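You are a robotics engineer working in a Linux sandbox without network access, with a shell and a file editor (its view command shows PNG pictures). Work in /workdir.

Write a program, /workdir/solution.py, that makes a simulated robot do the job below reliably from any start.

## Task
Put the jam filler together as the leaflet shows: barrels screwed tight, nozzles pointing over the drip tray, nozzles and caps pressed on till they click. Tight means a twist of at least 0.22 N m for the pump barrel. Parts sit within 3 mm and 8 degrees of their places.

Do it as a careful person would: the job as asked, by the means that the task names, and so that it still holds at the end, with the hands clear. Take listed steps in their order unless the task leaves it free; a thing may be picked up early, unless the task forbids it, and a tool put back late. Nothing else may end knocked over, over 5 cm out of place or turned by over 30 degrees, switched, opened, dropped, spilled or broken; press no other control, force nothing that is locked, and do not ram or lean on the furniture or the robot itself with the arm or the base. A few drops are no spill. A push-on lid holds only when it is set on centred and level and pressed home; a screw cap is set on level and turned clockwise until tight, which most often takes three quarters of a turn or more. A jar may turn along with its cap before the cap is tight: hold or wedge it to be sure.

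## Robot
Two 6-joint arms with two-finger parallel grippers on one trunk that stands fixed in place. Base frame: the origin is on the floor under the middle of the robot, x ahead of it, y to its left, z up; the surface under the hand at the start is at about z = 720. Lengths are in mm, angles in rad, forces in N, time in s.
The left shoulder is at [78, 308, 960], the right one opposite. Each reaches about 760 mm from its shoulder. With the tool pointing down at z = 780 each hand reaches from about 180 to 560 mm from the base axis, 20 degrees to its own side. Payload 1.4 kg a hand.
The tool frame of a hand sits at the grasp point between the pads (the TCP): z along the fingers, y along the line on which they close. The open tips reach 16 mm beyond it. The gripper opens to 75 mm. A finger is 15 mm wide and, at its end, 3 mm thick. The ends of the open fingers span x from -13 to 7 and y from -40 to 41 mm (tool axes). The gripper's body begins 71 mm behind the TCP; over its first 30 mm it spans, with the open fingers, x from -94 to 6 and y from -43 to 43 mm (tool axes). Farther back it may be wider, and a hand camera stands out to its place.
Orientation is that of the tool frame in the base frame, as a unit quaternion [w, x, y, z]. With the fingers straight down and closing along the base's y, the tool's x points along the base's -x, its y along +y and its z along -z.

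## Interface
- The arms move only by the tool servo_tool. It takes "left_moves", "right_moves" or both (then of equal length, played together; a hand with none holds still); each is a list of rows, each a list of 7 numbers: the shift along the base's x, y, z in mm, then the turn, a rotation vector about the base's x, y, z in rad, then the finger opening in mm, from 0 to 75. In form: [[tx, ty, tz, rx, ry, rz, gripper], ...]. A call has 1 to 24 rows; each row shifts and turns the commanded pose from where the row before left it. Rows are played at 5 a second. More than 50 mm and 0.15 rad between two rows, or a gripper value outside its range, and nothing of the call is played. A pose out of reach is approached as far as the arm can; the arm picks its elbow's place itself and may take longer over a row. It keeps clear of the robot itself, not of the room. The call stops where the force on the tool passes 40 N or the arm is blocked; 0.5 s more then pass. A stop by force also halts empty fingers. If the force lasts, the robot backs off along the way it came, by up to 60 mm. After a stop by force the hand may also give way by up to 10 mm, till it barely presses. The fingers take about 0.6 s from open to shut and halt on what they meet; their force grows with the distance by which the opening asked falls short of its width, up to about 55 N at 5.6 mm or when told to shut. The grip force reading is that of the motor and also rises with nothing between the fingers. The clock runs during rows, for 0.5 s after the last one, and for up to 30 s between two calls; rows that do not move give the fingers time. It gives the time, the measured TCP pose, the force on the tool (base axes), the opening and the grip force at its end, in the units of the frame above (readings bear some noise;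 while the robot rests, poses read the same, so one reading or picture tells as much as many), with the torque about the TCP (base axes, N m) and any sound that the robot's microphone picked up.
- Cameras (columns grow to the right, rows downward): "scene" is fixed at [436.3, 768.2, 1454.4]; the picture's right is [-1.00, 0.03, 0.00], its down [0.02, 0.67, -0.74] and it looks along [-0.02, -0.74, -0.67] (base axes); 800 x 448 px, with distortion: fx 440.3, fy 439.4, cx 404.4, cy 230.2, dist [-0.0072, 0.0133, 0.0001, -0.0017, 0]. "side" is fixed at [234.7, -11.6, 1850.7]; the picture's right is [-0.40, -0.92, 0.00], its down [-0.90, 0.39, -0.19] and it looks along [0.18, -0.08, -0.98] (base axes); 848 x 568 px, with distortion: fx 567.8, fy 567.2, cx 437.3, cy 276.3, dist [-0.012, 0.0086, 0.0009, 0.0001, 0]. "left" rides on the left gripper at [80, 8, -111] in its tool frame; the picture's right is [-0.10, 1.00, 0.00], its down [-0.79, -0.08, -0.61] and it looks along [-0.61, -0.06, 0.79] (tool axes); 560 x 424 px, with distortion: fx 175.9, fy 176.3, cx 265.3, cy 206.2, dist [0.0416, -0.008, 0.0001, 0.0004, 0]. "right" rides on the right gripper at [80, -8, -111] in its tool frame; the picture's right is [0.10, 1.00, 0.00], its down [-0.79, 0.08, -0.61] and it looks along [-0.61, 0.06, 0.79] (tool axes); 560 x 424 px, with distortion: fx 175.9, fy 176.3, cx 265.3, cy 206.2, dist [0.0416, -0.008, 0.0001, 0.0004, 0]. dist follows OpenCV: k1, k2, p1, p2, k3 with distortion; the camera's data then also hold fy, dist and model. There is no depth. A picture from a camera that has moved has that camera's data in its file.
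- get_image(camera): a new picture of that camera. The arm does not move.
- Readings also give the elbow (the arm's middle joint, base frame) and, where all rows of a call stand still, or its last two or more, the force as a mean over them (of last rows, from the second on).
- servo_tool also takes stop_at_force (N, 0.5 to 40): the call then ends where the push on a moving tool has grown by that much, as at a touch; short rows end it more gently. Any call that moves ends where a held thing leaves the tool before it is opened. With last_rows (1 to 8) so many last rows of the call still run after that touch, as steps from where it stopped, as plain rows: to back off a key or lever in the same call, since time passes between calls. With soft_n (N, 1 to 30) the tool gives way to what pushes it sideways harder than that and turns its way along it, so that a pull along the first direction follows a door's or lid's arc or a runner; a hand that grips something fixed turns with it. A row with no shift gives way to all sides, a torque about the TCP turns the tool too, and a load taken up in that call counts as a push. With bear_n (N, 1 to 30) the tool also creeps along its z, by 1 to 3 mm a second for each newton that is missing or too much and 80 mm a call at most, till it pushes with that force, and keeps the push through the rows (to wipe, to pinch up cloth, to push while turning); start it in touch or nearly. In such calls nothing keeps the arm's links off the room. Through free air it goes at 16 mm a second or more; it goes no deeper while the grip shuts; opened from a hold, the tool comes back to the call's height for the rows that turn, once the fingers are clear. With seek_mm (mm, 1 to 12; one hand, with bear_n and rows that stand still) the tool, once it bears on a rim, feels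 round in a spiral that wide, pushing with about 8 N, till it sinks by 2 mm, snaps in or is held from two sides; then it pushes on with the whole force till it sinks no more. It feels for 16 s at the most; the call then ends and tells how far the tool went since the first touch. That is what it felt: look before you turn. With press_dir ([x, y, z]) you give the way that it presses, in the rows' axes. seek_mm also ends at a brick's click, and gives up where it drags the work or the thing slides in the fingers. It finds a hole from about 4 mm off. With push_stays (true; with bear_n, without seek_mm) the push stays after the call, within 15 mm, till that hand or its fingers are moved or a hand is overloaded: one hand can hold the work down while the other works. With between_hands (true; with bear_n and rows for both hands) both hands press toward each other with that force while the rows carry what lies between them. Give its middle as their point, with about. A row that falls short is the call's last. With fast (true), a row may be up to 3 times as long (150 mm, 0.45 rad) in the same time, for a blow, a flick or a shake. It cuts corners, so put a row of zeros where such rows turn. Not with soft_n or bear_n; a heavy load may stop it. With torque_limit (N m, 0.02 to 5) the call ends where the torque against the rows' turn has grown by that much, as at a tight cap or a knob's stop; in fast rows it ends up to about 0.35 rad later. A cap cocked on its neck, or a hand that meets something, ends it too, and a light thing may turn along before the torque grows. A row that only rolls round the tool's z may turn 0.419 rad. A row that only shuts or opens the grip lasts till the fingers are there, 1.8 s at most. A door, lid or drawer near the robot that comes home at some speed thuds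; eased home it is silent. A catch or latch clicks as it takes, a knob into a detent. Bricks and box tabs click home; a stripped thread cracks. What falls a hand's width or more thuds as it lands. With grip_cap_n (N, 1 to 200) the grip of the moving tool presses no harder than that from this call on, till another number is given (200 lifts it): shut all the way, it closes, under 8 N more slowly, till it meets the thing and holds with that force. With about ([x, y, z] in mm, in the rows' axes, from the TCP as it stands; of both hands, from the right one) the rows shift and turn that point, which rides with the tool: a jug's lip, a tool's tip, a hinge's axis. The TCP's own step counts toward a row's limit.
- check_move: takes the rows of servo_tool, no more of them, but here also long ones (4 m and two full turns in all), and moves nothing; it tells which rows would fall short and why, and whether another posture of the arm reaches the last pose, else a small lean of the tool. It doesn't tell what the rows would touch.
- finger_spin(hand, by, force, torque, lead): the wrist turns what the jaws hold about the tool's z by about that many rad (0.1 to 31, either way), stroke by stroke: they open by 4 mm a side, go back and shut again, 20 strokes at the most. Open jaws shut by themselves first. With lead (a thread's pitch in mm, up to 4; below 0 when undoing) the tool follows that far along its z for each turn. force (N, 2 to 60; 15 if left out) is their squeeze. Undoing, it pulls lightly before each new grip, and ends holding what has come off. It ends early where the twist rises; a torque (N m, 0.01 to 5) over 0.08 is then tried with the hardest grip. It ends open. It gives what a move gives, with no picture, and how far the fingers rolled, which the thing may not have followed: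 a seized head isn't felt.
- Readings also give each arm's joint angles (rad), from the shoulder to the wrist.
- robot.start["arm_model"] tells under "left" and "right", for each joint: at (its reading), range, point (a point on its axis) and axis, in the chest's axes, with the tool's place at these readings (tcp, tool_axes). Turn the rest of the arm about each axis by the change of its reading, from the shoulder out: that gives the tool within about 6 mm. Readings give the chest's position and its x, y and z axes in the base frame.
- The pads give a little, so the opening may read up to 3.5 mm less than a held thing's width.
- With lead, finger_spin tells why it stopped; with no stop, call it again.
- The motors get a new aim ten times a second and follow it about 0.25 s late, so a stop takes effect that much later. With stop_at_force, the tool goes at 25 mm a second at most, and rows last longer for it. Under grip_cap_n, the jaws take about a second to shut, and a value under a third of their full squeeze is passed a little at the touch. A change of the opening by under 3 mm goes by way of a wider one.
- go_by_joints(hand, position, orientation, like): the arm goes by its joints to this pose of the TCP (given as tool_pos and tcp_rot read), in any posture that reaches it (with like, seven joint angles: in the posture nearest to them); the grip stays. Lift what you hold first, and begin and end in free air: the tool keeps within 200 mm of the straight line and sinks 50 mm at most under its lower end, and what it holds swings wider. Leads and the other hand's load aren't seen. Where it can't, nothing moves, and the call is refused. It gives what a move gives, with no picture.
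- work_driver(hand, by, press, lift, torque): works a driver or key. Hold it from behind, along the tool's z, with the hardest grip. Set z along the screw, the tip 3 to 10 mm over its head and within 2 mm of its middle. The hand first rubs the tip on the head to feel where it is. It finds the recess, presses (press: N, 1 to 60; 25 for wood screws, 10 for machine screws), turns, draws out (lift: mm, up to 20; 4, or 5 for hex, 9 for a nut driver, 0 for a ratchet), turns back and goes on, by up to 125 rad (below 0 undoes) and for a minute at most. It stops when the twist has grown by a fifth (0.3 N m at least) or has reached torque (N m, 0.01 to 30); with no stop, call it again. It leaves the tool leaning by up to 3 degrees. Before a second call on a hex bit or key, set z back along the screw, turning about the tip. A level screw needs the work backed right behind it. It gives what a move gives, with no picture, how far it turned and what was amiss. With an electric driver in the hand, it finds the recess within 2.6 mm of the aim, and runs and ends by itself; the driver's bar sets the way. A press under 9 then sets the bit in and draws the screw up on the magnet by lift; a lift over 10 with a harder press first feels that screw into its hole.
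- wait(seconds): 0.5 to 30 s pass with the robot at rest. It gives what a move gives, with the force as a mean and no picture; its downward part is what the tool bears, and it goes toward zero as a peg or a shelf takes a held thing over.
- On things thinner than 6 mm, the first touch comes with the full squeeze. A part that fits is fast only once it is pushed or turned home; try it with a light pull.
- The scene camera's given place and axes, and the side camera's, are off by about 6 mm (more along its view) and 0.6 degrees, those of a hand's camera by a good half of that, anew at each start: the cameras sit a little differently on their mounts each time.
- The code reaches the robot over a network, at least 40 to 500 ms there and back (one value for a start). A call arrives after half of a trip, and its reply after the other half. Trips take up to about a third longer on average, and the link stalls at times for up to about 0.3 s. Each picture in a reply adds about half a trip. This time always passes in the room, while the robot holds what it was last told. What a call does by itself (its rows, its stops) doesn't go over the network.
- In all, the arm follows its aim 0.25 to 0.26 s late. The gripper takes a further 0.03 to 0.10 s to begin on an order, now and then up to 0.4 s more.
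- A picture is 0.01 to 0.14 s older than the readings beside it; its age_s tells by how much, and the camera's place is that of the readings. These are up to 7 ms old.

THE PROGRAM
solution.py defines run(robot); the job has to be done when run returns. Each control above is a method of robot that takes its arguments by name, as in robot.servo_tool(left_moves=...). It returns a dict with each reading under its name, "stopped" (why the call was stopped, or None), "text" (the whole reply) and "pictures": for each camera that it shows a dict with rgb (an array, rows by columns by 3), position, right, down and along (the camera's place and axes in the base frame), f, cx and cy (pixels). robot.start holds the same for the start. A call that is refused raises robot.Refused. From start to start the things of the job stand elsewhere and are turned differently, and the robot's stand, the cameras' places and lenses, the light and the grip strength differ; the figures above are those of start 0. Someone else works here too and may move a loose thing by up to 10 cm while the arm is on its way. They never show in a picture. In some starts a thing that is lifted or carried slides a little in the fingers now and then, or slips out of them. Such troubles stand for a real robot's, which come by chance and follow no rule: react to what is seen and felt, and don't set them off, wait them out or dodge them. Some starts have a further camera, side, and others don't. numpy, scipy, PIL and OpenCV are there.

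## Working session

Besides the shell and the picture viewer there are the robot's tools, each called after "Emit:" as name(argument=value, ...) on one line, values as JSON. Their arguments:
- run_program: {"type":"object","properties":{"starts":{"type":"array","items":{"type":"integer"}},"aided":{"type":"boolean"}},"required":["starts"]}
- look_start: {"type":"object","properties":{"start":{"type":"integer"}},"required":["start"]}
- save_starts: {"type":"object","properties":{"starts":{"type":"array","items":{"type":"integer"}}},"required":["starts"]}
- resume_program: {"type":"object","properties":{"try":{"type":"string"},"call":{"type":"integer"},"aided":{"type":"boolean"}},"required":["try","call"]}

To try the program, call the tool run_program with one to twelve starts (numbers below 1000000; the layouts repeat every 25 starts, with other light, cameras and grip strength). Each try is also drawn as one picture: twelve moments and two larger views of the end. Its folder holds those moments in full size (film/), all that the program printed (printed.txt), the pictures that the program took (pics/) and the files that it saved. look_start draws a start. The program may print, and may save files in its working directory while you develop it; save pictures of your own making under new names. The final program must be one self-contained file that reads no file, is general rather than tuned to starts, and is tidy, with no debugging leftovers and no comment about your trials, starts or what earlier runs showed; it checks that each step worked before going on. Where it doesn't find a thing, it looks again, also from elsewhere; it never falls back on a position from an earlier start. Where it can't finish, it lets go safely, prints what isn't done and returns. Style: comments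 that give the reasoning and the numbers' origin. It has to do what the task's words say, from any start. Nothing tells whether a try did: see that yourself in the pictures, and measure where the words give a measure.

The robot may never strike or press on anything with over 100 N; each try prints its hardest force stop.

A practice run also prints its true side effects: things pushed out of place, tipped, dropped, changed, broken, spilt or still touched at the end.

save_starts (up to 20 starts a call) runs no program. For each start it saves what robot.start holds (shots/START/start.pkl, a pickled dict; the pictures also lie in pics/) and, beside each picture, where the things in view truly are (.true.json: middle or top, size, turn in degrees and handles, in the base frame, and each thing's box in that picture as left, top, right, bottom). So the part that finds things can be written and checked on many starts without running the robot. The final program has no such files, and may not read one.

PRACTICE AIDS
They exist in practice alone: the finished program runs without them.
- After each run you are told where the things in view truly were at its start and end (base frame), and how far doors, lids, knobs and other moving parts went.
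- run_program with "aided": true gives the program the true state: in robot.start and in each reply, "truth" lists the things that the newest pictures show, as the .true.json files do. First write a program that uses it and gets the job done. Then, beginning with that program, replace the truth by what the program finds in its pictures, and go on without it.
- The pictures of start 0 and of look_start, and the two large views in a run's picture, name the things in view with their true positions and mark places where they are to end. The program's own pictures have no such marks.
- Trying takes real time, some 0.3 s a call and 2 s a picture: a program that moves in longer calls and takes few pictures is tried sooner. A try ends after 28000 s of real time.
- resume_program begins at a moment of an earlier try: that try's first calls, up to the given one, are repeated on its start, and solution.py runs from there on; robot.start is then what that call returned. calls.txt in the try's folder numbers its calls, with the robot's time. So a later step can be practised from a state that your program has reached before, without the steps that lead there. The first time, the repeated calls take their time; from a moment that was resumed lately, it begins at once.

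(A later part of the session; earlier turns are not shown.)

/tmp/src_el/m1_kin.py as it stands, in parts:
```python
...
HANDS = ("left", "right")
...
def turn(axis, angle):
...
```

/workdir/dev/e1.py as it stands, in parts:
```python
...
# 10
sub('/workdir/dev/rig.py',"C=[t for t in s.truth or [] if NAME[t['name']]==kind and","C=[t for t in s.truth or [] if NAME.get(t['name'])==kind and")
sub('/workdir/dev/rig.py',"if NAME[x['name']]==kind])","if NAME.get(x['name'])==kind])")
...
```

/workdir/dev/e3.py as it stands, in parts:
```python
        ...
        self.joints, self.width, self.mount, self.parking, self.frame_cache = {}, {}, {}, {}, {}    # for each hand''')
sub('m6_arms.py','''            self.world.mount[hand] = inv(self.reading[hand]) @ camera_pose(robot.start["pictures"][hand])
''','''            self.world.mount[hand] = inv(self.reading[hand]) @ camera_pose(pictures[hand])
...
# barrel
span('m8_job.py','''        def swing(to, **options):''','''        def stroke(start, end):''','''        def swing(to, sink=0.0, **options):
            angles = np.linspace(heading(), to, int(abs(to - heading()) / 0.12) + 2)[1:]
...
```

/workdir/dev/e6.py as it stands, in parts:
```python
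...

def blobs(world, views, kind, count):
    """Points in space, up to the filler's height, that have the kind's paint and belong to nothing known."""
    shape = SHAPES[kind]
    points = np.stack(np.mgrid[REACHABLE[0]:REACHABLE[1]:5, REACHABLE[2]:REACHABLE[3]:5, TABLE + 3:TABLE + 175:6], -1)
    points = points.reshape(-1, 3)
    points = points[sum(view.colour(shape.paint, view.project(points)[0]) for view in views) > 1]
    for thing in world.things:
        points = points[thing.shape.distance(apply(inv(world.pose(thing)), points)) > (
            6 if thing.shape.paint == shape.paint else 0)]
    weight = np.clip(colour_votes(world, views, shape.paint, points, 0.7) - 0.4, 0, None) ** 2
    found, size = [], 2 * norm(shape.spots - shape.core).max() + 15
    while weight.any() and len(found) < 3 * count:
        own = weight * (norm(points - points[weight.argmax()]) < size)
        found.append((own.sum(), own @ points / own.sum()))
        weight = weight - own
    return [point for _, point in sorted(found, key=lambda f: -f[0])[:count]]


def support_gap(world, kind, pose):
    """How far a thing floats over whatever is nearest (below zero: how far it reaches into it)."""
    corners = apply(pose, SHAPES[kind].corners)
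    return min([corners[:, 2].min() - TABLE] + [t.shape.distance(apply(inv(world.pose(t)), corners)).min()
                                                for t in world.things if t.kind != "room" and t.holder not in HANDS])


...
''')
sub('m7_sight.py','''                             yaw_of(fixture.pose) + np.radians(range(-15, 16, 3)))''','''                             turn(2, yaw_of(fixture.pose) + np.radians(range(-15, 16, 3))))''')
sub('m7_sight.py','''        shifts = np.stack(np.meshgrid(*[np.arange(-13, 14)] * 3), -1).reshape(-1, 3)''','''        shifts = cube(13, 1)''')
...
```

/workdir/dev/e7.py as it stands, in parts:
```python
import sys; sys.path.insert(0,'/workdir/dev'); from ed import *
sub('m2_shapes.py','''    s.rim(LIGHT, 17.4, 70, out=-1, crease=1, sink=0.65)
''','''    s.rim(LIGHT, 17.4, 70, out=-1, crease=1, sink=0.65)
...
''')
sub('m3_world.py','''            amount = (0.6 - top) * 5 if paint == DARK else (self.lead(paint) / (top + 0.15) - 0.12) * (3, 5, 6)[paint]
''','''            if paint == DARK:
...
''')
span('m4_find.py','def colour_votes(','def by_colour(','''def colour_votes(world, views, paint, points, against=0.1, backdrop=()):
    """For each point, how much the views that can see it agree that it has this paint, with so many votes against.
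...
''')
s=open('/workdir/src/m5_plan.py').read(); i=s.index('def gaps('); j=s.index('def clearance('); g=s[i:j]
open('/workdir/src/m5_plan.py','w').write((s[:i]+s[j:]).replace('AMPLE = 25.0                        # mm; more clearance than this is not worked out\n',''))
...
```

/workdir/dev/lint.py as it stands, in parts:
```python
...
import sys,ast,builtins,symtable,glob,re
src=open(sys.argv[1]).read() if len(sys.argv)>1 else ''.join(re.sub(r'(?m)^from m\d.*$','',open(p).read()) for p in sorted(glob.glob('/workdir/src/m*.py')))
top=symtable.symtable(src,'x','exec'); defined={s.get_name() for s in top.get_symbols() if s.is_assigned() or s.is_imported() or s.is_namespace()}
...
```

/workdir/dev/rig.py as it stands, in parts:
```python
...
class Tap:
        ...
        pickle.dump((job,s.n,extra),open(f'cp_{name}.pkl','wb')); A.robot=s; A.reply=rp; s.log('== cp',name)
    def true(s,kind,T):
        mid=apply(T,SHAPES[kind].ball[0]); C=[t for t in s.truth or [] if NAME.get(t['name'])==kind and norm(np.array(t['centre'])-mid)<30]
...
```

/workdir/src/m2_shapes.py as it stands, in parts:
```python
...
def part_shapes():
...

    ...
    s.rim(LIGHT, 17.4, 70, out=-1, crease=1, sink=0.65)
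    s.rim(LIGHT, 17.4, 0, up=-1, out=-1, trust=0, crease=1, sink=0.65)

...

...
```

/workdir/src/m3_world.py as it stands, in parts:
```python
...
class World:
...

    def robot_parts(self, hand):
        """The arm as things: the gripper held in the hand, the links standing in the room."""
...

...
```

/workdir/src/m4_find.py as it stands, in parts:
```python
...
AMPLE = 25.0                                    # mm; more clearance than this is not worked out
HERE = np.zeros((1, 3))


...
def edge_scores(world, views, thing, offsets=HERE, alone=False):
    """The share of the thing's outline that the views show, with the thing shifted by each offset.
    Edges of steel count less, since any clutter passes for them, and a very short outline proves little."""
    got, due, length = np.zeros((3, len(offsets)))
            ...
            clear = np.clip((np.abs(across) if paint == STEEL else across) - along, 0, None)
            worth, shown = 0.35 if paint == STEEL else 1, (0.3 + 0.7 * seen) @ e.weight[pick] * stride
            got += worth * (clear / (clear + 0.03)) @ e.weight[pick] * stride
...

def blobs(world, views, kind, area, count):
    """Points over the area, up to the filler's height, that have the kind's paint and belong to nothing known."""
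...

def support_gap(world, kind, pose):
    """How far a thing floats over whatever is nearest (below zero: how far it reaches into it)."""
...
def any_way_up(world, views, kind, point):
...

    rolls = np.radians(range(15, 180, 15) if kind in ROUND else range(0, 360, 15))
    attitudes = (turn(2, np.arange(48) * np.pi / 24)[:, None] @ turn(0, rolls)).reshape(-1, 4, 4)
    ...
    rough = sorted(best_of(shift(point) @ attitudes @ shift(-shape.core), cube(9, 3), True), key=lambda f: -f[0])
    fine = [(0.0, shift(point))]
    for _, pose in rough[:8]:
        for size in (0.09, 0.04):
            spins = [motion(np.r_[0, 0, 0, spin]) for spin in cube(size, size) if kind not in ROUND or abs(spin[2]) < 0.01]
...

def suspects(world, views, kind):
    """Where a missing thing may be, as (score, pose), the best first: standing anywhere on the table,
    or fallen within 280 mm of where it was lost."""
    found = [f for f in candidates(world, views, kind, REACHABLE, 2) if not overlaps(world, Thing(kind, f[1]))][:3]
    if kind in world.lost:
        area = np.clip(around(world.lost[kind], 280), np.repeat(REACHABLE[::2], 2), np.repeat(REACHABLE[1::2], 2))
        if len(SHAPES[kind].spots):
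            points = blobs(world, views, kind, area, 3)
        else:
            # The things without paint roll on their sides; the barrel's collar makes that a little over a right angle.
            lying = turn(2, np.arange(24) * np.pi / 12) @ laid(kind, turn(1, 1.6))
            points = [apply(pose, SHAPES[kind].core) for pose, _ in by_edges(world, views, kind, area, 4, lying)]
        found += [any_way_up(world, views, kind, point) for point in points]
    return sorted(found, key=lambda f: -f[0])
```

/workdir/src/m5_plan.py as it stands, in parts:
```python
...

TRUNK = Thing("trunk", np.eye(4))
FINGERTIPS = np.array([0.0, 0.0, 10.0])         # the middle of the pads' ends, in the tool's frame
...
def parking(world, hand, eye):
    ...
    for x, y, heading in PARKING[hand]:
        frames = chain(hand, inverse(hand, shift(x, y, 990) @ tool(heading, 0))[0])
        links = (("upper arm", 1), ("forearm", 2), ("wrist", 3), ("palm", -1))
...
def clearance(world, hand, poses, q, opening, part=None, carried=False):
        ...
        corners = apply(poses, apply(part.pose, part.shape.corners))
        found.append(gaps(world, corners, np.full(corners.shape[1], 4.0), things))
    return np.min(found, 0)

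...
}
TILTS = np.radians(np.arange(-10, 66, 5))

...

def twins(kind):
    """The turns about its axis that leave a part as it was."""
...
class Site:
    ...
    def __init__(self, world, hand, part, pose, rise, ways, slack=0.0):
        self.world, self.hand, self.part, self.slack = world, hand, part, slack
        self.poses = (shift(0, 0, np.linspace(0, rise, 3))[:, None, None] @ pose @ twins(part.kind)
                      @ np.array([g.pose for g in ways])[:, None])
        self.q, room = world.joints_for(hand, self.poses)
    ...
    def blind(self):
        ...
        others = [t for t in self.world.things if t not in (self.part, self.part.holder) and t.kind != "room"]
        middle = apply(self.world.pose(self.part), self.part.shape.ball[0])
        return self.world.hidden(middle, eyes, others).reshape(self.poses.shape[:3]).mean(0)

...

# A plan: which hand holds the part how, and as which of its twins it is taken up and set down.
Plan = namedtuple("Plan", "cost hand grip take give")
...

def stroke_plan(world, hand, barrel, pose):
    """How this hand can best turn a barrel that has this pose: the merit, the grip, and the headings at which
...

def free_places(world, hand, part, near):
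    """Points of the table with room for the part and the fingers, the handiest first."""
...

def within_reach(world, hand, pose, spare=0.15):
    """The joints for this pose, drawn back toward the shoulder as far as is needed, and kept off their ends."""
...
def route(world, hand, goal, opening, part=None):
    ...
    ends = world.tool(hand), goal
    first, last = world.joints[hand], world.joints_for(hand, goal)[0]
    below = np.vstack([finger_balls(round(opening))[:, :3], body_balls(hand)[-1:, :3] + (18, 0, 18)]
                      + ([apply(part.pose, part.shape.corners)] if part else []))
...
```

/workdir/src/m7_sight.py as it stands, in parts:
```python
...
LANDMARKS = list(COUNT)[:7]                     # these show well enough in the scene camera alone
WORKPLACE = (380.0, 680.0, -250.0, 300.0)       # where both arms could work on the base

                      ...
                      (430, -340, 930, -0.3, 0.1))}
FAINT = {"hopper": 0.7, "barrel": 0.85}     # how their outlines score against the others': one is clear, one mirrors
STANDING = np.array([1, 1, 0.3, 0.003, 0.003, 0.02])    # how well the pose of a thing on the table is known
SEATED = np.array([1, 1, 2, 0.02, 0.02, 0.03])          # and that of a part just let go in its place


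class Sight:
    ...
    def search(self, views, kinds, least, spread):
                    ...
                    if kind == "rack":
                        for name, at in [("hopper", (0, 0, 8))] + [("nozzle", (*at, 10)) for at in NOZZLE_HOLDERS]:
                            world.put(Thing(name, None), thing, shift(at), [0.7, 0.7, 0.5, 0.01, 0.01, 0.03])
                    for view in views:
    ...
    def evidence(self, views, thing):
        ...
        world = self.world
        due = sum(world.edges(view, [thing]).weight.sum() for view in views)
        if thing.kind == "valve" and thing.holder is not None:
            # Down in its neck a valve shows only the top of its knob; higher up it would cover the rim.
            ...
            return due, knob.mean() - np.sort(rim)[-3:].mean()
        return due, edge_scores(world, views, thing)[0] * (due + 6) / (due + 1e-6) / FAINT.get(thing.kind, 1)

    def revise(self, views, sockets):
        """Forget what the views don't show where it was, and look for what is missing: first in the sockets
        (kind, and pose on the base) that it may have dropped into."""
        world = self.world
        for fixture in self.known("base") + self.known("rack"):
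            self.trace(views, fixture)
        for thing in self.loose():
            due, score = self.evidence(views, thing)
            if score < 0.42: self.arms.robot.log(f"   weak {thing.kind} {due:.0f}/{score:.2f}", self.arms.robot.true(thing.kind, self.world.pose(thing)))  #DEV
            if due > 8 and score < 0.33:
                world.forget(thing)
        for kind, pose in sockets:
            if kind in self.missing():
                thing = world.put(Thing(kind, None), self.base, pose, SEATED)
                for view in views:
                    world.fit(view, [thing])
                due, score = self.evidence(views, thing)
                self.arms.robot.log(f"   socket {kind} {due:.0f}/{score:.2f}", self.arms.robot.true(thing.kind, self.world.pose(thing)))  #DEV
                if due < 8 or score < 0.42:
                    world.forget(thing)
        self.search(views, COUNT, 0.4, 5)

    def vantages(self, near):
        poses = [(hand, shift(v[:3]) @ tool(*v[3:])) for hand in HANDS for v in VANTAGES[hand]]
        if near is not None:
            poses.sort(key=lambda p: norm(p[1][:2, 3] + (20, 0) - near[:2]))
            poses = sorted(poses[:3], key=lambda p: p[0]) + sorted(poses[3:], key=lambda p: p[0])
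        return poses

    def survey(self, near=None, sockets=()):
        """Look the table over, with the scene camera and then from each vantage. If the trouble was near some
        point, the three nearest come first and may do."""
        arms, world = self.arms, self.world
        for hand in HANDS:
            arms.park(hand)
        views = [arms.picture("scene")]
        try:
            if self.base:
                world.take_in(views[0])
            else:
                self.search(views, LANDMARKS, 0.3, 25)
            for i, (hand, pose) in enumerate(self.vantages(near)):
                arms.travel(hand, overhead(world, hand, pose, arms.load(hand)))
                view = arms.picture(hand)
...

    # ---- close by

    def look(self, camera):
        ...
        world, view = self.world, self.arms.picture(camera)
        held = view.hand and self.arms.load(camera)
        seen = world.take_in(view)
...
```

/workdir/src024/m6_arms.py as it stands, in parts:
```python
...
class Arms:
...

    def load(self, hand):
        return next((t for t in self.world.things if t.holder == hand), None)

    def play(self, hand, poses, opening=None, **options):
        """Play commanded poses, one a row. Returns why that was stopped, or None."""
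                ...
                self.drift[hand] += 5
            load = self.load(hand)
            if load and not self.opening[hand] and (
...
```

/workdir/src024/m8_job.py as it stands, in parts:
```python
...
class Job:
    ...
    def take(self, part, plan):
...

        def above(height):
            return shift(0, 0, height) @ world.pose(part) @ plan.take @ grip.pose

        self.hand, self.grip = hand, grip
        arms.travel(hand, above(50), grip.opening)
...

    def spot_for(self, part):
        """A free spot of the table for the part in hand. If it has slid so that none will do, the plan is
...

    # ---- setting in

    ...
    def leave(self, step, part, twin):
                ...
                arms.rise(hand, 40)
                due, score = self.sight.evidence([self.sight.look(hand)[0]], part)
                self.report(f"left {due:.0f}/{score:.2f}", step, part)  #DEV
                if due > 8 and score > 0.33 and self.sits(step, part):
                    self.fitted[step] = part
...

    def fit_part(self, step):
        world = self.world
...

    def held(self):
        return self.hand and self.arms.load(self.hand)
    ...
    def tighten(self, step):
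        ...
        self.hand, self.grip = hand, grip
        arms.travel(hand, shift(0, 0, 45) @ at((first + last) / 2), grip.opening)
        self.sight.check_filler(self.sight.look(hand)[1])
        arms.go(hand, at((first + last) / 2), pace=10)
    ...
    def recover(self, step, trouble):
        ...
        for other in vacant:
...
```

View /tmp/a.png

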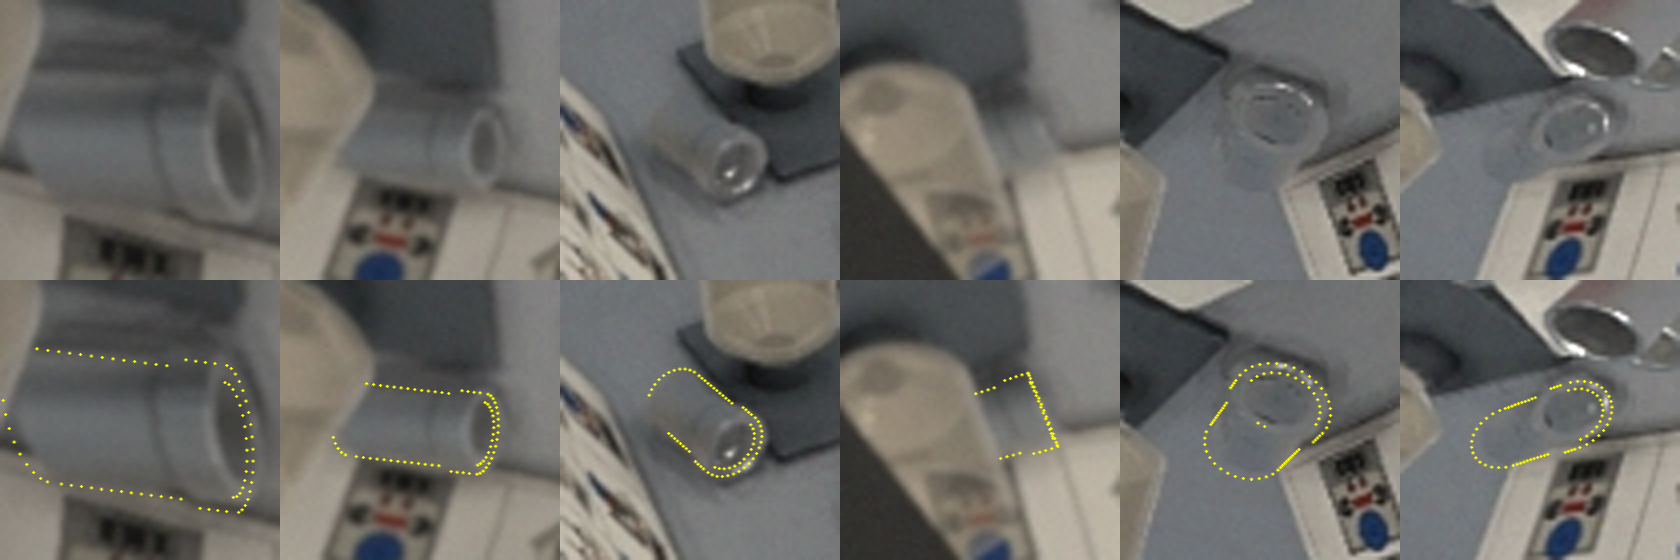

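```bash
cd /workdir/dev; export OMP_NUM_THREADS=1 OPENBLAS_NUM_THREADS=1
cat > e8.py <<'E'
import sys; sys.path.insert(0,'/workdir/dev'); from ed import *
sub('m2_shapes.py','s.rim(LIGHT, 17.4, 0, up=-1, out=-1, trust=0, crease=1, sink=0.65)','s.rim(LIGHT, 17.4, 0, up=-1, out=-1, crease=1, sink=0.65)')
sub('m4_find.py','''            points = [apply(pose, SHAPES[kind].core) for pose, _ in by_edges(world, views, kind, area, 4, lying)]
''','''            points = [apply(pose, SHAPES[kind].core) for pose, _ in by_edges(world, views, kind, area, 30, lying)]
            room = [t for t in world.things if t.kind == "room"]
            points = [p for p in points if gaps(world, p[None, None], np.zeros(1), room)[0] > -10][:5]
''')
# ---- planning
sub('m5_plan.py','shift(x, y, 990) @ tool(heading, 0)','shift(x, y, 980) @ tool(heading, 0.15)')
sub('m5_plan.py','''    first, last = world.joints[hand], world.joints_for(hand, goal)[0]
''','''    first, last = world.joints[hand], world.joints_for(hand, goal)[0].clip(JOINT_LOW + 0.005, JOINT_HIGH - 0.005)
''')
sub('m5_plan.py','''        found.append(gaps(world, corners, np.full(corners.shape[1], 4.0), things))
''','''        found += [gaps(world, corners, np.full(corners.shape[1], 4.0), things), corners[..., 2].min(1) - TABLE]
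''')
span('m5_plan.py','TILTS = np.radians(','def twins(','''# A nozzle on its side can be held only with one finger over its spout.
ODD_HOLDS = {"nozzle": [(0, 0, h, 28.5, 20.4) for h in np.radians([-90, -75, 75, 90])]}


def grips(kind, odd):
    """The arms reach the filler only with the tool leaning forward, so each hold comes in many tilts; with odd,
    also in those for a part that lies. The lowest corner of the fingertips, which are 13 mm long, stays at the
    hold's height, with the pads' middle on the part's."""
    out = []
    for x, y, heading, height, width in HOLDS[kind] + ODD_HOLDS.get(kind, []) * odd:
        for tilt in np.radians(range(-50, 141, 5) if odd else range(-10, 66, 5)):
            front = shift(-7 * (1 - min(tilt, np.pi - tilt) / 0.8), 0, max(-13 * np.sin(tilt), 0))
            pose = shift(x, y, height) @ turn(2, heading) @ front @ tool(0, tilt) @ shift(-7, 0, -16)
            out.append(Grip(pose, width, min(width + 19, 75), width + 9, tilt))
    return out


''')
sub('m5_plan.py','''        self.world, self.hand, self.part, self.slack = world, hand, part, slack
''','''        self.world, self.hand, self.part, self.slack = world, hand, part, slack
        self.middle = apply(pose, part.shape.ball[0])
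''')
sub('m5_plan.py','''        middle = apply(self.world.pose(self.part), self.part.shape.ball[0])
        return self.world.hidden(middle, eyes, others)''','''        return self.world.hidden(self.middle, eyes, others)''')
span('m5_plan.py','# A plan: which hand','def stroke_plan(','''# A plan: which hand holds the part how, as which of its twins it is taken up, and where on the table
# it is put down to be gripped anew (None: it goes straight to its place).
Plan = namedtuple("Plan", "cost hand grip take stop", defaults=(np.inf, None, None, None, None))


def best_plan(world, part, start, goal, rise, failed=(), slack=0.0):
    """The cheapest way for one hand to take the part from start to the goal, which it enters from rise above.
    Setting down counts more than taking up, an upright tool sees and presses better than a leaning one,
    and what is like the plans that failed is shunned."""
    ways, tries, best = grips(part.kind, slack > 0 or max(lean_of(start), lean_of(goal)) > 0.2), [], Plan()
    for hand in HANDS:
        take, give = Site(world, hand, part, start, 50, ways, slack), Site(world, hand, part, goal, rise, ways)
        take.costs += 3 * take.blind()
        for i, grip in enumerate(ways):
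            own = 2.5 * grip.tilt ** 2 + sum(0.3 + 0.6 * (abs(p.grip.tilt - grip.tilt) < 0.05) for p in failed if p.hand == hand)
            tries.append((own + take.costs[i].min() + 1.5 * give.costs[i].min(), own, i, take, give))
    for least, own, i, take, give in sorted(tries, key=lambda t: t[0]):
        if least >= best.cost:
            break
        (a, twin), b = take.best(i, ways[i].opening), give.best(i, ways[i].release)[0]
        if own + a + 1.5 * b < best.cost:
            best = Plan(own + a + 1.5 * b, take.hand, ways[i], twin)
    return best


def stops(world, part, hand, attitude, count):
    """Poses in which the part, turned like that, could be put on the table, the handiest first."""
    pose, others = laid(part.kind, attitude), [t for t in world.things if t is not part and t.holder not in HANDS]
    places = grid(np.arange(300, 520, 30), np.arange(-420, 500, 30), TABLE).reshape(-1, 3)
    reach = norm(apply(pose, part.shape.corners)[:, :2]).max() + 20
    room = gaps(world, places[:, None] + np.array([4, 15, 40])[:, None] * UP, np.full(3, reach), others)
    cost = norm(places[:, :2] - (380, 220 * SIDE[hand])) + 0.3 * norm(places - world.pose(part)[:3, 3]) - 6 * room
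    kept = []
    for place in places[[i for i in np.argsort(cost) if room[i] > 0]]:
        if len(kept) < count and all(norm(place - other) > 50 for other in kept):
            kept.append(place)
    return [shift(place) @ pose for place in kept]


def plan_for(world, part, goal, rise, failed):
    """The plan for the part's next leg. Where no grip suits both its pose and the goal, it is first stood on a
    handy spot; where none suits that either, it is first laid there the way it lies, but turned."""
    here, upright = world.pose(part), turn(2, yaw_of(goal))
    stands = [] if part.kind == "nozzle" else [p for h in HANDS for p in stops(world, part, h, upright, 2)]

    def onward(start, failed=(), slack=0.0):
        plans = [best_plan(world, part, start, goal, rise, failed, slack)]
        if plans[0].cost > DEAR:
            for stop in stands:
                plan = best_plan(world, part, start, shift(0, 0, 3) @ stop, 35, failed, slack)
                plans.append(plan._replace(cost=plan.cost + 4, stop=stop))
        return min(plans, key=lambda p: p.cost)

    for slack in (0.0, 4.0):
        plan = onward(here, failed, slack)
        if not plan.hand and lean_of(here) > 0.2:
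            turned = [p for h in HANDS for yaw in np.arange(8) * np.pi / 4
                      for p in stops(world, part, h, turn(2, yaw) @ here, 1)]
            plans = [best_plan(world, part, here, shift(0, 0, 3) @ p, 35, failed, slack)._replace(stop=p) for p in turned]
            plan = min([plan] + [p._replace(cost=p.cost + onward(p.stop).cost) for p in plans if p.hand], key=lambda p: p.cost)
        if plan.hand:
            break
    return plan


''')
sub('m5_plan.py','TRUNK = Thing(','DEAR = 14.0                         # a plan that costs more is worth comparing with one that takes two legs\nTRUNK = Thing(')
span('m5_plan.py','def free_places(','def within_reach(','')
open('/workdir/src/m5_plan.py','a').write('''

def close_ups(world, point):
    """Two ways (hand and tool pose) to see a point from some 200 mm. The camera sees best just short of the
    fingers, so the point is put 75 mm beyond the TCP; the farther out, the more the tool has to lean."""
    ways = []
    for hand in HANDS:
        away = point - shoulder(hand)
        for side in (-0.8, 0, 0.8):
            pose = tool(np.arctan2(away[1], away[0]) + side, np.clip((norm(away[:2]) - 380) / 450, 0, 0.65))
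            pose = overhead(world, hand, shift(point) @ pose @ shift(-15, 0, -75), world.load(hand))
            eye = (pose @ world.mount[hand])[:3, 3]
            ways.append((norm(eye - point) + 300 * world.hidden(eye, point[None] - 15 * UP, world.things)[0], hand, pose))
    return [way[1:] for way in sorted(ways, key=lambda w: w[0])[:2]]
''')
sub('m3_world.py','''    def robot_parts(self, hand):''','''    def load(self, hand):
        return next((t for t in self.things if t.holder == hand), None)

    def robot_parts(self, hand):''')
sub('m6_arms.py','''    def load(self, hand):
        return next((t for t in self.world.things if t.holder == hand), None)

''','')
import re
for f in ('m6_arms.py','m7_sight.py','m8_job.py'):
    p='/workdir/src/'+f; s=open(p).read(); s=s.replace('self.load(hand)','self.world.load(hand)').replace('self.arms.load(','self.world.load(').replace('arms.load(hand)','world.load(hand)'); open(p,'w').write(s)
# ---- sight
sub('m7_sight.py','''FAINT = {"hopper": 0.7, "barrel": 0.85}     # how their outlines score against the others': one is clear, one mirrors
''','')
sub('m7_sight.py','''SEATED = np.array([1, 1, 2, 0.02, 0.02, 0.03])          # and that of a part just let go in its place
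''','''SEATED = np.array([1, 1, 2, 0.02, 0.02, 0.03])          # that of a part just let go in its place
FALLEN = np.array([3, 3, 3, 0.08, 0.08, 0.08])          # and that of one that lies any way
''')
sub('m7_sight.py','''        due = sum(world.edges(view, [thing]).weight.sum() for view in views)
''','''        edges = [world.edges(view, [thing]) for view in views]
        due, steel = sum(e.weight.sum() for e in edges), sum(e.weight @ (e.paint == STEEL) for e in edges)
''')
sub('m7_sight.py','''        return due, edge_scores(world, views, thing)[0] * (due + 6) / (due + 1e-6) / FAINT.get(thing.kind, 1)
''','''        # Steel mirrors what is round it, so its outline is a third fainter than a painted one.
        faint = 1 - 0.33 * STEEL_WORTH * steel / (due - (1 - STEEL_WORTH) * steel + 1e-6)
        return due, edge_scores(world, views, thing)[0] * (due + 6) / (due + 1e-6) / faint
''')
sub('m4_find.py','0.35 if paint == STEEL else 1','STEEL_WORTH if paint == STEEL else 1')
sub('m4_find.py','HERE = np.zeros((1, 3))\n','STEEL_WORTH = 0.35                              # of an edge of steel, for which any clutter passes\nHERE = np.zeros((1, 3))\n')
sub('m4_find.py','Edges of steel count less, since any clutter passes for them, and a very short outline proves little.','A very short outline proves little.')
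span('m7_sight.py','    def revise(self','    def vantages(','''    def revise(self, views, sockets):
        """Forget what the views don't show where it was, and look for what is missing: first in the sockets
        (kind, fixture and pose on it) that it may have dropped into."""
        world = self.world
        for fixture in self.known("base") + self.known("rack"):
            self.trace(views, fixture)
        for thing in self.loose():
            due, score = self.evidence(views, thing)
            if score < 0.42: self.arms.robot.log(f"   weak {thing.kind} {due:.0f}/{score:.2f}", self.arms.robot.true(thing.kind, self.world.pose(thing)))  #DEV
            if due > 8 and score < 0.33:
                world.forget(thing)
        for kind, fixture, pose in sockets + [(kind, rack, pose) for rack in self.known("rack") for kind, pose in RACKED]:
            thing = Thing(kind, pose, fixture)
            if kind in self.missing() and not any(norm((world.pose(t) - world.pose(thing))[:3, 3]) < 15 for t in self.known(kind)):
                self.enter(views, thing, SEATED)
        self.search(views, FIXTURES, 0.4, 5)
        for kind in COUNT:
            while kind in self.missing() and kind not in FIXTURES and self.hunt(views, kind):
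                pass

    def enter(self, views, thing, spread):
        """Enter a thing into the model if, once fitted, the views bear it out."""
        world, lost = self.world, dict(self.world.lost)
        world.put(thing, thing.holder, thing.pose, spread)
        for view in views:
            world.fit(view, [thing])
        due, score = self.evidence(views, thing)
        self.arms.robot.log(f"   enter {thing.kind} {due:.0f}/{score:.2f} lean {np.degrees(lean_of(world.pose(thing))):.0f}", apply(world.pose(thing), thing.shape.ball[0]), self.arms.robot.true(thing.kind, self.world.pose(thing)))  #DEV
        if due < 8 or score < 0.42:
            world.forget(thing)
            world.lost = lost
        return thing in world.things

    def hunt(self, views, kind):
        """Go and look closely at the likeliest places for a missing thing. Returns whether it is found."""
        world, shape = self.world, SHAPES[kind]
        self.arms.robot.keep(world, views, kind)  #DEV
        found = suspects(world, views, kind)
        self.arms.robot.log("   suspects", kind, [(round(float(s), 2), apply(p, shape.ball[0]).round().tolist(), round(np.degrees(lean_of(p)))) for s, p in found if s > 0.15])  #DEV
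        for score, pose in found[:4]:
            if score < 0.2:
                break
            core, corners = apply(pose, shape.core), apply(pose, shape.corners)
            # The fingers stay over the height that the thing would have if it stood.
            point = np.r_[core[:2], max(corners[:, 2].min() + np.ptp(shape.corners[:, 2]) - 25, core[2] + 10)]
            for hand, way in close_ups(world, point):
                self.overlook(views, hand, way)
            near = best_views(world, views, core, 3)
            standing = [f for f in candidates(world, near, kind, around(pose, 15), 1) if not overlaps(world, Thing(kind, f[1]))]
            score, pose = any_way_up(world, near, kind, core)
            self.arms.robot.keep(world, views, kind, core)  #DEV
            self.arms.robot.log(f"   close {kind} fallen {score:.2f} standing", [round(float(s), 2) for s, _ in standing[:1]])  #DEV
            # With more ways to turn, a fallen pose always fits a little better.
            if standing and standing[0][0] > score - 0.06:
                thing, spread = Thing(kind, standing[0][1]), STANDING * (3, 3, 1, 1, 1, 2)
            else:
                thing, spread = Thing(kind, pose), FALLEN
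            if score > 0.25 and self.enter(near, thing, spread):
                return True
        return False

''')
span('m7_sight.py','    def survey(self','    # ---- close by','''    def overlook(self, views, hand, pose):
        """Add a picture from there to the views."""
        self.arms.travel(hand, pose)
        view = self.arms.picture(hand)
        if self.world.take_in(view, anew=True) or self.base:
            self.world.keep_view(view)
            views.append(view)
        self.arms.robot.log("   vantage", hand, pose[:3, 3], self.world.level, views[-1] is view)  #DEV

    def survey(self, near, sockets):
        """Look the table over, with the scene camera and then from each vantage. If the trouble was near some
        point, the three nearest come first and may do."""
        arms, world = self.arms, self.world
        for hand in HANDS:
            arms.park(hand)
        views = [arms.picture("scene")]
        try:
            if self.base:
                world.take_in(views[0])
            else:
                self.search(views, LANDMARKS, 0.3, 25)
            for i, (hand, pose) in enumerate(self.vantages(near)):
                self.overlook(views, hand, overhead(world, hand, pose, world.load(hand)))
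                if near is not None and i == 2:
                    self.revise(views, sockets)
                    if not self.missing():
                        return
            if not self.base:
                self.take_stock(views)
            if self.base:
                self.revise(views, sockets)
        finally:
            for view in views:
                world.drop_slot(view)

    def take_stock(self, views):
        """At first everything stands upright on the table. What was found in the scene camera alone is checked."""
        self.weed(views)
        self.search(views, COUNT, 0.4, 5)
        if self.known("base"):
            self.base = self.known("base")[0]
            self.world.things.append(Thing("room", self.base.pose))
        self.world.lost.clear()

''')
sub('m7_sight.py','''    def revise(self, views, sockets):
        """Forget what the views don't show where it was, and look for what is missing: first in the sockets
        (kind, fixture and pose on it) that it may have dropped into."""
        world = self.world
        for fixture''','''    def weed(self, views):
        """Forget what the views don't show where it was."""
        for fixture''')
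sub('m7_sight.py','''            if due > 8 and score < 0.33:
                world.forget(thing)
''','''            if due > 8 and score < 0.33:
                self.world.forget(thing)

    def revise(self, views, sockets):
        """Look for what is missing: first in the sockets (kind, fixture and pose on it) that it may have dropped into."""
        world = self.world
        self.weed(views)
''')
sub('m7_sight.py','''                        for name, at in [("hopper", (0, 0, 8))] + [("nozzle", (*at, 10)) for at in NOZZLE_HOLDERS]:
                            world.put(Thing(name, None), thing, shift(at), [0.7, 0.7, 0.5, 0.01, 0.01, 0.03])''','''                        for name, place in RACKED:
                            world.put(Thing(name, None), thing, place, [0.7, 0.7, 0.5, 0.01, 0.01, 0.03])''')
sub('m7_sight.py','WORKPLACE = (','RACKED = [("hopper", shift(0, 0, 8))] + [("nozzle", shift(*at, 10)) for at in NOZZLE_HOLDERS]\nWORKPLACE = (')
# ---- job
sub('m8_job.py','''        def above(height):
            return shift(0, 0, height) @ world.pose(part) @ plan.take @ grip.pose
''','''        def above(height):
            pose = world.pose(part)     # a finger has to go in by the hopper's mouth, however that lies
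            return shift(height * (pose[:3, 2] if part.kind == "hopper" else UP)) @ pose @ plan.take @ grip.pose
''')
span('m8_job.py','    def spot_for(self','    # ---- setting in','''    def spot_for(self, part, wish):
        """Where to put the part in hand down: at the pose wished for; else upright; else as it is turned now."""
        world = self.world
        upright = [] if part.kind == "nozzle" else [turn(2, yaw_of(world.pose(part)))]
        for pose in wish + [p for turned in upright + [world.pose(part)] for p in stops(world, part, self.hand, turned, 12)]:
            twin = self.way_to_hold(part, shift(0, 0, 3) @ pose, 35)
            if twin is not None:
                return pose @ twin
        raise Trouble(f"there is no room to put the {part.kind} down")

    def put_down(self, part, *wish):
        """Put the part in hand on the table."""
        arms, world, hand, spot = self.arms, self.world, self.hand, self.spot_for(part, list(wish))

        def above(height):
            return shift(0, 0, height) @ spot @ inv(part.pose)

        arms.travel(hand, above(40))
        self.sight.check_hold(hand, part)
        trim = arms.home_in(hand, above(10), [part.pose[:3, 3]], 4)
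        arms.lower(hand, above(-3), trim)
        arms.rest(hand)
        self.report("put down", STEPS[0], part)  #DEV
        arms.stay(hand, opening=self.grip.release)
        pose = world.pose(part)
        if lean_of(spot) < 0.01:
            world.put(part, None, on_table(*pose[:2, 3], yaw_of(pose)), STANDING * (2, 2, 1, 1, 1, 2))
        else:
            world.put(part, None, pose, FALLEN)
        arms.rise(hand, 45)
        self.sight.confirm(hand, part)

''')
span('m8_job.py','    def fit_part(self','    def held(','''    def fetch(self, step):
        """Get a part for this step into a hand, held so that it can be set in; that may take up to three legs."""
        world = self.world
        lowest, rise = self.passage(step)
        for _ in range(4):
            loose = [t for t in self.sight.loose() if t.kind == step.kind]
            if not loose:
                raise Trouble(f"the {step.kind} isn't to be seen")
            plans = [(plan_for(world, t, self.goal(step, lowest), rise, self.tried[step]), t) for t in loose]
            plan, part = min(plans, key=lambda p: p[0].cost)
            if not plan.hand:
                break
            self.arms.robot.log(f"### {STEPS.index(step)} {step.kind} {plan.hand} tilt {np.degrees(plan.grip.tilt):.0f} cost {plan.cost:.1f} at", world.pose(part)[:3, 3], f"lean {np.degrees(lean_of(world.pose(part))):.0f}", "" if plan.stop is None else f"STOP {plan.stop[:3, 3]} lean {np.degrees(lean_of(plan.stop)):.0f}")  #DEV
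            self.tried[step].append(plan)
            self.take(part, plan)
            if plan.stop is None:
                return part
            self.put_down(part, plan.stop)
        raise Trouble(f"there is no way to get the {step.kind} to its place")

    def fit_part(self, step):
        part = self.held() or self.fetch(step)
        twin = self.bring(step, part)
        self.insert(step, part, twin)
        self.leave(step, part, twin)

''')
sub('m8_job.py','''                due, score = self.sight.evidence([self.sight.look(hand)[0]], part)
''','''                view, seen = self.sight.look(hand)
                due, score = self.sight.evidence([view], part)
''')
sub('m8_job.py','''                if due > 8 and score > 0.33 and self.sits(step, part):''','''                matches = score > 0.33 or part.kind != "valve" and agreement(seen, [part])[0] > 0.6
                if due > 8 and matches and self.sits(step, part):''')
sub('m8_job.py','[(s.kind, self.place(s, s.seat)) for s in vacant]','[(s.kind, self.sight.base, self.place(s, s.seat)) for s in vacant]')
sub('m8_job.py','''        arms.travel(hand, shift(0, 0, 45) @ at((first + last) / 2), grip.opening)
''','''        # Over the barrel the tool leans a little more, since the readings are far off with the arm at full stretch.
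        leaning = shift(FINGERTIPS) @ turn(1, -0.25) @ shift(-FINGERTIPS)
        arms.travel(hand, shift(0, 0, 45) @ at((first + last) / 2) @ leaning, grip.opening)
''')
sub('/workdir/dev/rig.py','    def true(s,kind,T):','''    def keep(s,w,views,kind,core=None):
        import copy
        if os.getcwd().startswith('/tmp/rp'): return
        last=w.__dict__.pop('last',None); K=[(v,v.maps,v.image) for v in views]
        for v in views: v.maps={}; v.image=v.image.astype(np.float16)
        pickle.dump((w,views,s.truth,kind,core),open(f'hunt_{s.n}_{kind}_{int(core is not None)}.pkl','wb'))
        for v,m,i in K: v.maps,v.image=m,i
    def true(s,kind,T):''')
E
python e8.py; cat lint.py | head -30; python lint.py; df -h /workdir | tail -1
```

```text
"""undefined globals / unknown self attributes / unused names"""
import sys,ast,builtins,symtable,glob,re
src=open(sys.argv[1]).read() if len(sys.argv)>1 else ''.join(re.sub(r'(?m)^from m\d.*$','',open(p).read()) for p in sorted(glob.glob('/workdir/src/m*.py')))
top=symtable.symtable(src,'x','exec'); defined={s.get_name() for s in top.get_symbols() if s.is_assigned() or s.is_imported() or s.is_namespace()}
used=set()
def walk(t):
    for s in t.get_symbols():
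        if s.is_referenced() and (s.is_global() or t is top):
            used.add(s.get_name())
            if s.get_name() not in defined and not hasattr(builtins,s.get_name()): print('undefined',s.get_name(),'in',t.get_name())
        if t is not top and t.get_type()=='function' and s.is_local() and not s.is_referenced() and s.get_name() not in('_','self') and not any(s.get_name() in [x.get_name() for x in c.get_symbols()] for c in t.get_children()): print('unused local',s.get_name(),'in',t.get_name())
    for c in t.get_children(): walk(c)
walk(top); print('unused globals',sorted(defined-used))
tree=ast.parse(src); loads={n.attr for n in ast.walk(tree) if isinstance(n,ast.Attribute) and isinstance(n.ctx,ast.Load)}; stores={n.attr for n in ast.walk(tree) if isinstance(n,ast.Attribute) and isinstance(n.ctx,ast.Store)}
meth={f.name for c in ast.walk(tree) if isinstance(c,ast.ClassDef) for f in c.body if isinstance(f,ast.FunctionDef)}
print('unused methods',sorted(m for m in meth-loads if not m.startswith('__')),'unused attrs',sorted(stores-loads))
own={n.attr for n in ast.walk(tree) if isinstance(n,ast.Attribute) and ast.unparse(n.value).split('.')[-1] in('self','arms','world','sight','view')}
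print('unknown',sorted(own-meth-stores))
unused local .0 in genexpr
unused local uv in gradient
unused local .0 in genexpr
unused local .0 in genexpr
unused local seen in agreement
unused local .0 in genexpr
unused local .0 in genexpr
unused local due in fit
unused local got in fit
unused local .0 in genexpr
unused local fixture in family
unused local world in by_colour
unused local views in by_colour
unused local .0 in genexpr
unused local .0 in genexpr
unused local .0 in genexpr
unused local room in suspects
unused local opening in finger_balls
unused local y in finger_balls
unused local .0 in genexpr
unused local .0 in genexpr
unused local upright in plan_for
unused local hang in route
unused local floor in route
unused local .0 in genexpr
unused local .0 in genexpr
unused local pose in overhead
unused local start in play
unused local .0 in genexpr
unused local kind in known
unused local .0 in genexpr
unused local .0 in genexpr
unused local .0 in genexpr
unused local .0 in genexpr
unused local kind in seated
unused local at in seated
unused local lowest in fetch
unused local rise in fetch
unused local sink in swing
unused local .0 in genexpr
unused local .0 in genexpr
unused globals ['Job']
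unused methods ['run'] unused attrs ['labels', 'last', 'rgb']
unknown []
/dev/vda        252G  5.1G   77G   7% /
```

```bash
cd /workdir/dev; export OMP_NUM_THREADS=1 OPENBLAS_NUM_THREADS=1
cat > e9.py <<'E'
import sys; sys.path.insert(0,'/workdir/dev'); from ed import *
sub('m5_plan.py','min(tilt, np.pi - tilt)','min(tilt, np.pi / 2)')
sub('m5_plan.py','def grips(kind, odd):','def grips(kind, odd=False):')
sub('m7_sight.py','''                        for name, place in RACKED:
                            world.put(Thing(name, None), thing, place, [0.7, 0.7, 0.5, 0.01, 0.01, 0.03])''','''                        for name, place in RACKED:
                            if name in self.missing():
                                world.put(Thing(name, None), thing, place, [0.7, 0.7, 0.5, 0.01, 0.01, 0.03])''')
span('m4_find.py','def blobs(','def support_gap(','''def blobs(world, views, kind, count):
    """Points over the table, up to the filler's height, that have the kind's paint and belong to nothing known,
    each with how much of that paint there is."""
    shape = SHAPES[kind]
    layer = grid(np.arange(*REACHABLE[:2], 4), np.arange(*REACHABLE[2:], 4), TABLE).reshape(-1, 3)
    points = np.vstack([p[sum(view.colour(shape.paint, view.project(p)[0]) for view in views) > 1]
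                        for p in (layer + z * UP for z in range(3, 175, 5))])
    alike = [t for t in world.things if shape.paint in t.shape.edges[:, 16] and t.kind != "barrel"]
    points = points[(gaps(world, points[:, None], np.zeros(1), alike) > 5) & indoors(world, points)]
    weight = np.clip(colour_votes(world, views, shape.paint, points, 0.7, alike) - 0.4, 0, None) ** 2
    found, size = [], 2 * norm(shape.spots - shape.core).max() + 15
    while weight.any() and len(found) < count:
        own = weight * (norm(points - points[weight.argmax()]) < size)
        found.append((own @ points / own.sum(), own.sum()))
        weight = weight - own
    return found


def indoors(world, points):
    """Which points are not within the leaflet, the tarts or the walls; those are drawn 20 mm too large."""
    return gaps(world, points[:, None], np.zeros(1), [t for t in world.things if t.kind == "room"]) > -15


''')
span('m4_find.py','''    rolls = np.radians(range(15, 180''','''    fine = [(0.0''','''    # The steps are to move the farthest corner by some 6 mm, so that its edges are still met.
    step = np.clip(6 / norm(shape.corners - shape.core).max(), 0.13, 0.4)
    rolls = np.linspace(0, 2 * np.pi, 4 * int(np.pi / 2 / max(step, 0.26)), endpoint=False)
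    attitudes = np.vstack([turn(2, np.linspace(0, 2 * np.pi, int(2 * np.pi * (np.sin(roll) if kind in ROUND else 1) / step) + 1,
                                               endpoint=False)) @ turn(0, roll)
                           for roll in rolls if kind not in ROUND or roll < 3.15])
    rough = sorted(best_of(shift(point) @ attitudes @ shift(-shape.core), cube(9, 3), True), key=lambda f: -f[0])
''')
sub('m4_find.py','for size in (0.09, 0.04):','for size in (0.7 * step, 0.3 * step):')
sub('m4_find.py','for _, pose in rough[:8]:','for _, pose in rough[:6]:')
span('m4_find.py','def suspects(',None,'''def suspects(world, views, kind):
    """Points where a missing thing may have its core, the likeliest first. It is less likely far from where it was lost."""
    shape, lost = SHAPES[kind], world.lost.get(kind)
    if len(shape.spots):
        found = [(point, amount ** 0.2) for point, amount in blobs(world, views, kind, 8) if amount > 0.2]
    else:
        found = [(pose, score) for score, pose in candidates(world, views, kind, REACHABLE, 2)]
        if lost is not None:
            # The things without paint roll on their sides; the barrel's collar makes that a little over a right angle.
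            area = np.clip(around(lost, 240), np.repeat(REACHABLE[::2], 2), np.repeat(REACHABLE[1::2], 2))
            found += by_edges(world, views, kind, area, 30, turn(2, np.arange(24) * np.pi / 12) @ laid(kind, turn(1, 1.6)))
        found = [(apply(pose, shape.core), score) for pose, score in found if score > 0.2]
    kept = []
    for point, _ in sorted(found, key=lambda f: -f[1] / (1 if lost is None else 1 + norm(f[0][:2] - lost[:2, 3]) / 600)):
        if indoors(world, point[None])[0] and all(norm(point - other) > 15 for other in kept):
            kept.append(point)
    return kept
''')
span('m7_sight.py','''        found = suspects(world, views, kind)''','''            for hand, way in close_ups''','''        found = suspects(world, views, kind)
        self.arms.robot.log("   suspects", kind, [p.round().tolist() for p in found[:5]])  #DEV
        for core in found[:4]:
            # The fingers stay over the height that the thing would have if it stood.
            point = core + UP * max(shape.corners[:, 2].max() - shape.core[2] - 25, 10)
''')
sub('m7_sight.py','''            near = best_views(world, views, core, 3)
            standing = [f for f in candidates(world, near, kind, around(pose, 15), 1)''','''            near = best_views(world, views, core, 3)
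            standing = [f for f in candidates(world, near, kind, around(shift(core), 20), 1)''')
E
python e9.py
cat > t42.py <<'E'
from rig import *
import glob
for f in sys.argv[1:] or sorted(glob.glob('/tmp/fl_*.pkl')):
    w,views,truth,missing=pickle.load(open(f,'rb'))
    for t in w.things: t.shape=SHAPES[t.kind]
    for kind in missing:
        if not hasattr(w,'lost'): w.lost={kind:shift({'150':(615,-116,0),'135':(508,-60,0),'164':(427,102,0)}[f[8:11]])}
        t0=time.process_time(); S=suspects(w,views,kind); print(f,kind,'%.0fs'%(time.process_time()-t0),[(t['centre'],t['tilt'],t['yaw']) for t in truth if NAME.get(t['name'])==kind])
        for c in S[:4]:
            s,p=any_way_up(w,views,kind,c); print('  ',c,'%.2f'%s,apply(p,SHAPES[kind].ball[0]),'lean %.0f'%np.degrees(lean_of(p)),'dir %.0f'%np.degrees(np.arctan2(p[1,2],p[0,2])),'gap %.1f'%support_gap(w,kind,p),'%.0fs'%(time.process_time()-t0))
            if min(norm(apply(p,SHAPES[kind].ball[0])-t['centre']) for t in truth if NAME.get(t['name'])==kind)<15:
                th=w.put(Thing(kind,None),None,p,FALLEN); base=[t for t in w.things if t.kind=='base'][0]; st=[x for x in STEPS if x.kind==kind][1]; lo,rise=Job.passage(st)
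                for h in HANDS: print('     close',[(h,T[:3,3]) for h,T in close_ups(w,c)]); break
                P=plan_for(w,th,w.pose(base)@shift(*st.at,lo),rise,[]); print('     plan',P.hand,P.cost,P.grip and np.degrees(P.grip.tilt),P.stop is not None and (P.stop[:3,3],lean_of(P.stop)),'%.0fs'%(time.process_time()-t0)); w.forget(th)
E
timeout 570 python t42.py
```

```text
/tmp/fl_135_242.pkl ring 2s [([514.0, -57.0, 784.0], 31, 95.0), ([514.0, 60.0, 769.0], 0, 50.0)]
   [510.5 -60.6 784.5] 0.80 [510.5 -57.6 784.5] lean 35 dir 110 gap 2.3 7s
     close [('left', array([496.2, -49.3, 858.8])), ('right', array([503.7, -58.6, 860.5]))]
     plan right 6.535821645586822 40.0 False 9s
   [467.5  -5.8 822.4] 0.30 [479.5 -19.3 826.9] lean 80 dir 170 gap 3.2 13s
   [387.1 597.4 771.5] 0.06 [390.1 610.9 758. ] lean 75 dir 80 gap 15.0 17s
   [462.1 606.3 767.1] 0.07 [462.1 621.3 756.6] lean 65 dir 75 gap 14.3 21s
/tmp/fl_150_397.pkl barrel 24s [([704.0, -220.0, 743.0], 93, 25.0), ([515.0, 10.0, 808.0], 0, -74.0)]
   [ 708.  -218.   742.7] 0.40 [ 705.  -221.   744.2] lean 88 dir -65 gap -0.5 27s
     close [('left', array([553.7, -94.6, 831.2])), ('left', array([535.2, -57.2, 831.2]))]
     plan None inf None False 46s
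   [ 864.  -260.   742.7] 0.02 [ 856.5 -260.   745.7] lean 82 dir -57 gap -2.3 48s
   [744.  100.  742.7] 0.50 [748.5  89.5 742.7] lean 90 dir -88 gap -0.5 51s
   [ 417.  -269.   742.7] 0.29 [ 409.5 -282.5  747.2] lean 90 dir 22 gap -1.1 54s
/tmp/fl_164_722.pkl cap 10s [([465.0, 209.0, 881.0], 0, -51.0), ([383.0, -61.0, 737.0], 87, -165.0)]
   [384.2 -68.6 736.2] 0.38 [384.3 -61.1 733. ] lean 24 dir -171 gap -1.7 13s
     close [('right', array([385.8, -56.9, 811.7])), ('right', array([395.7, -70.8, 811.7]))]
     plan left 6.140015700406186 -29.999999999999996 False 15s
   [492.3  52.  736.9] 0.32 [501.3  44.3 733.7] lean 38 dir 90 gap -1.7 17s
   [387.2 130.5 759. ] 0.34 [394.5 138.  760.4] lean 68 dir -5 gap -0.8 20s
   [527.7  51.1 736.9] 0.34 [538.5  48.1 729.4] lean 90 dir -179 gap -3.4 22s
```

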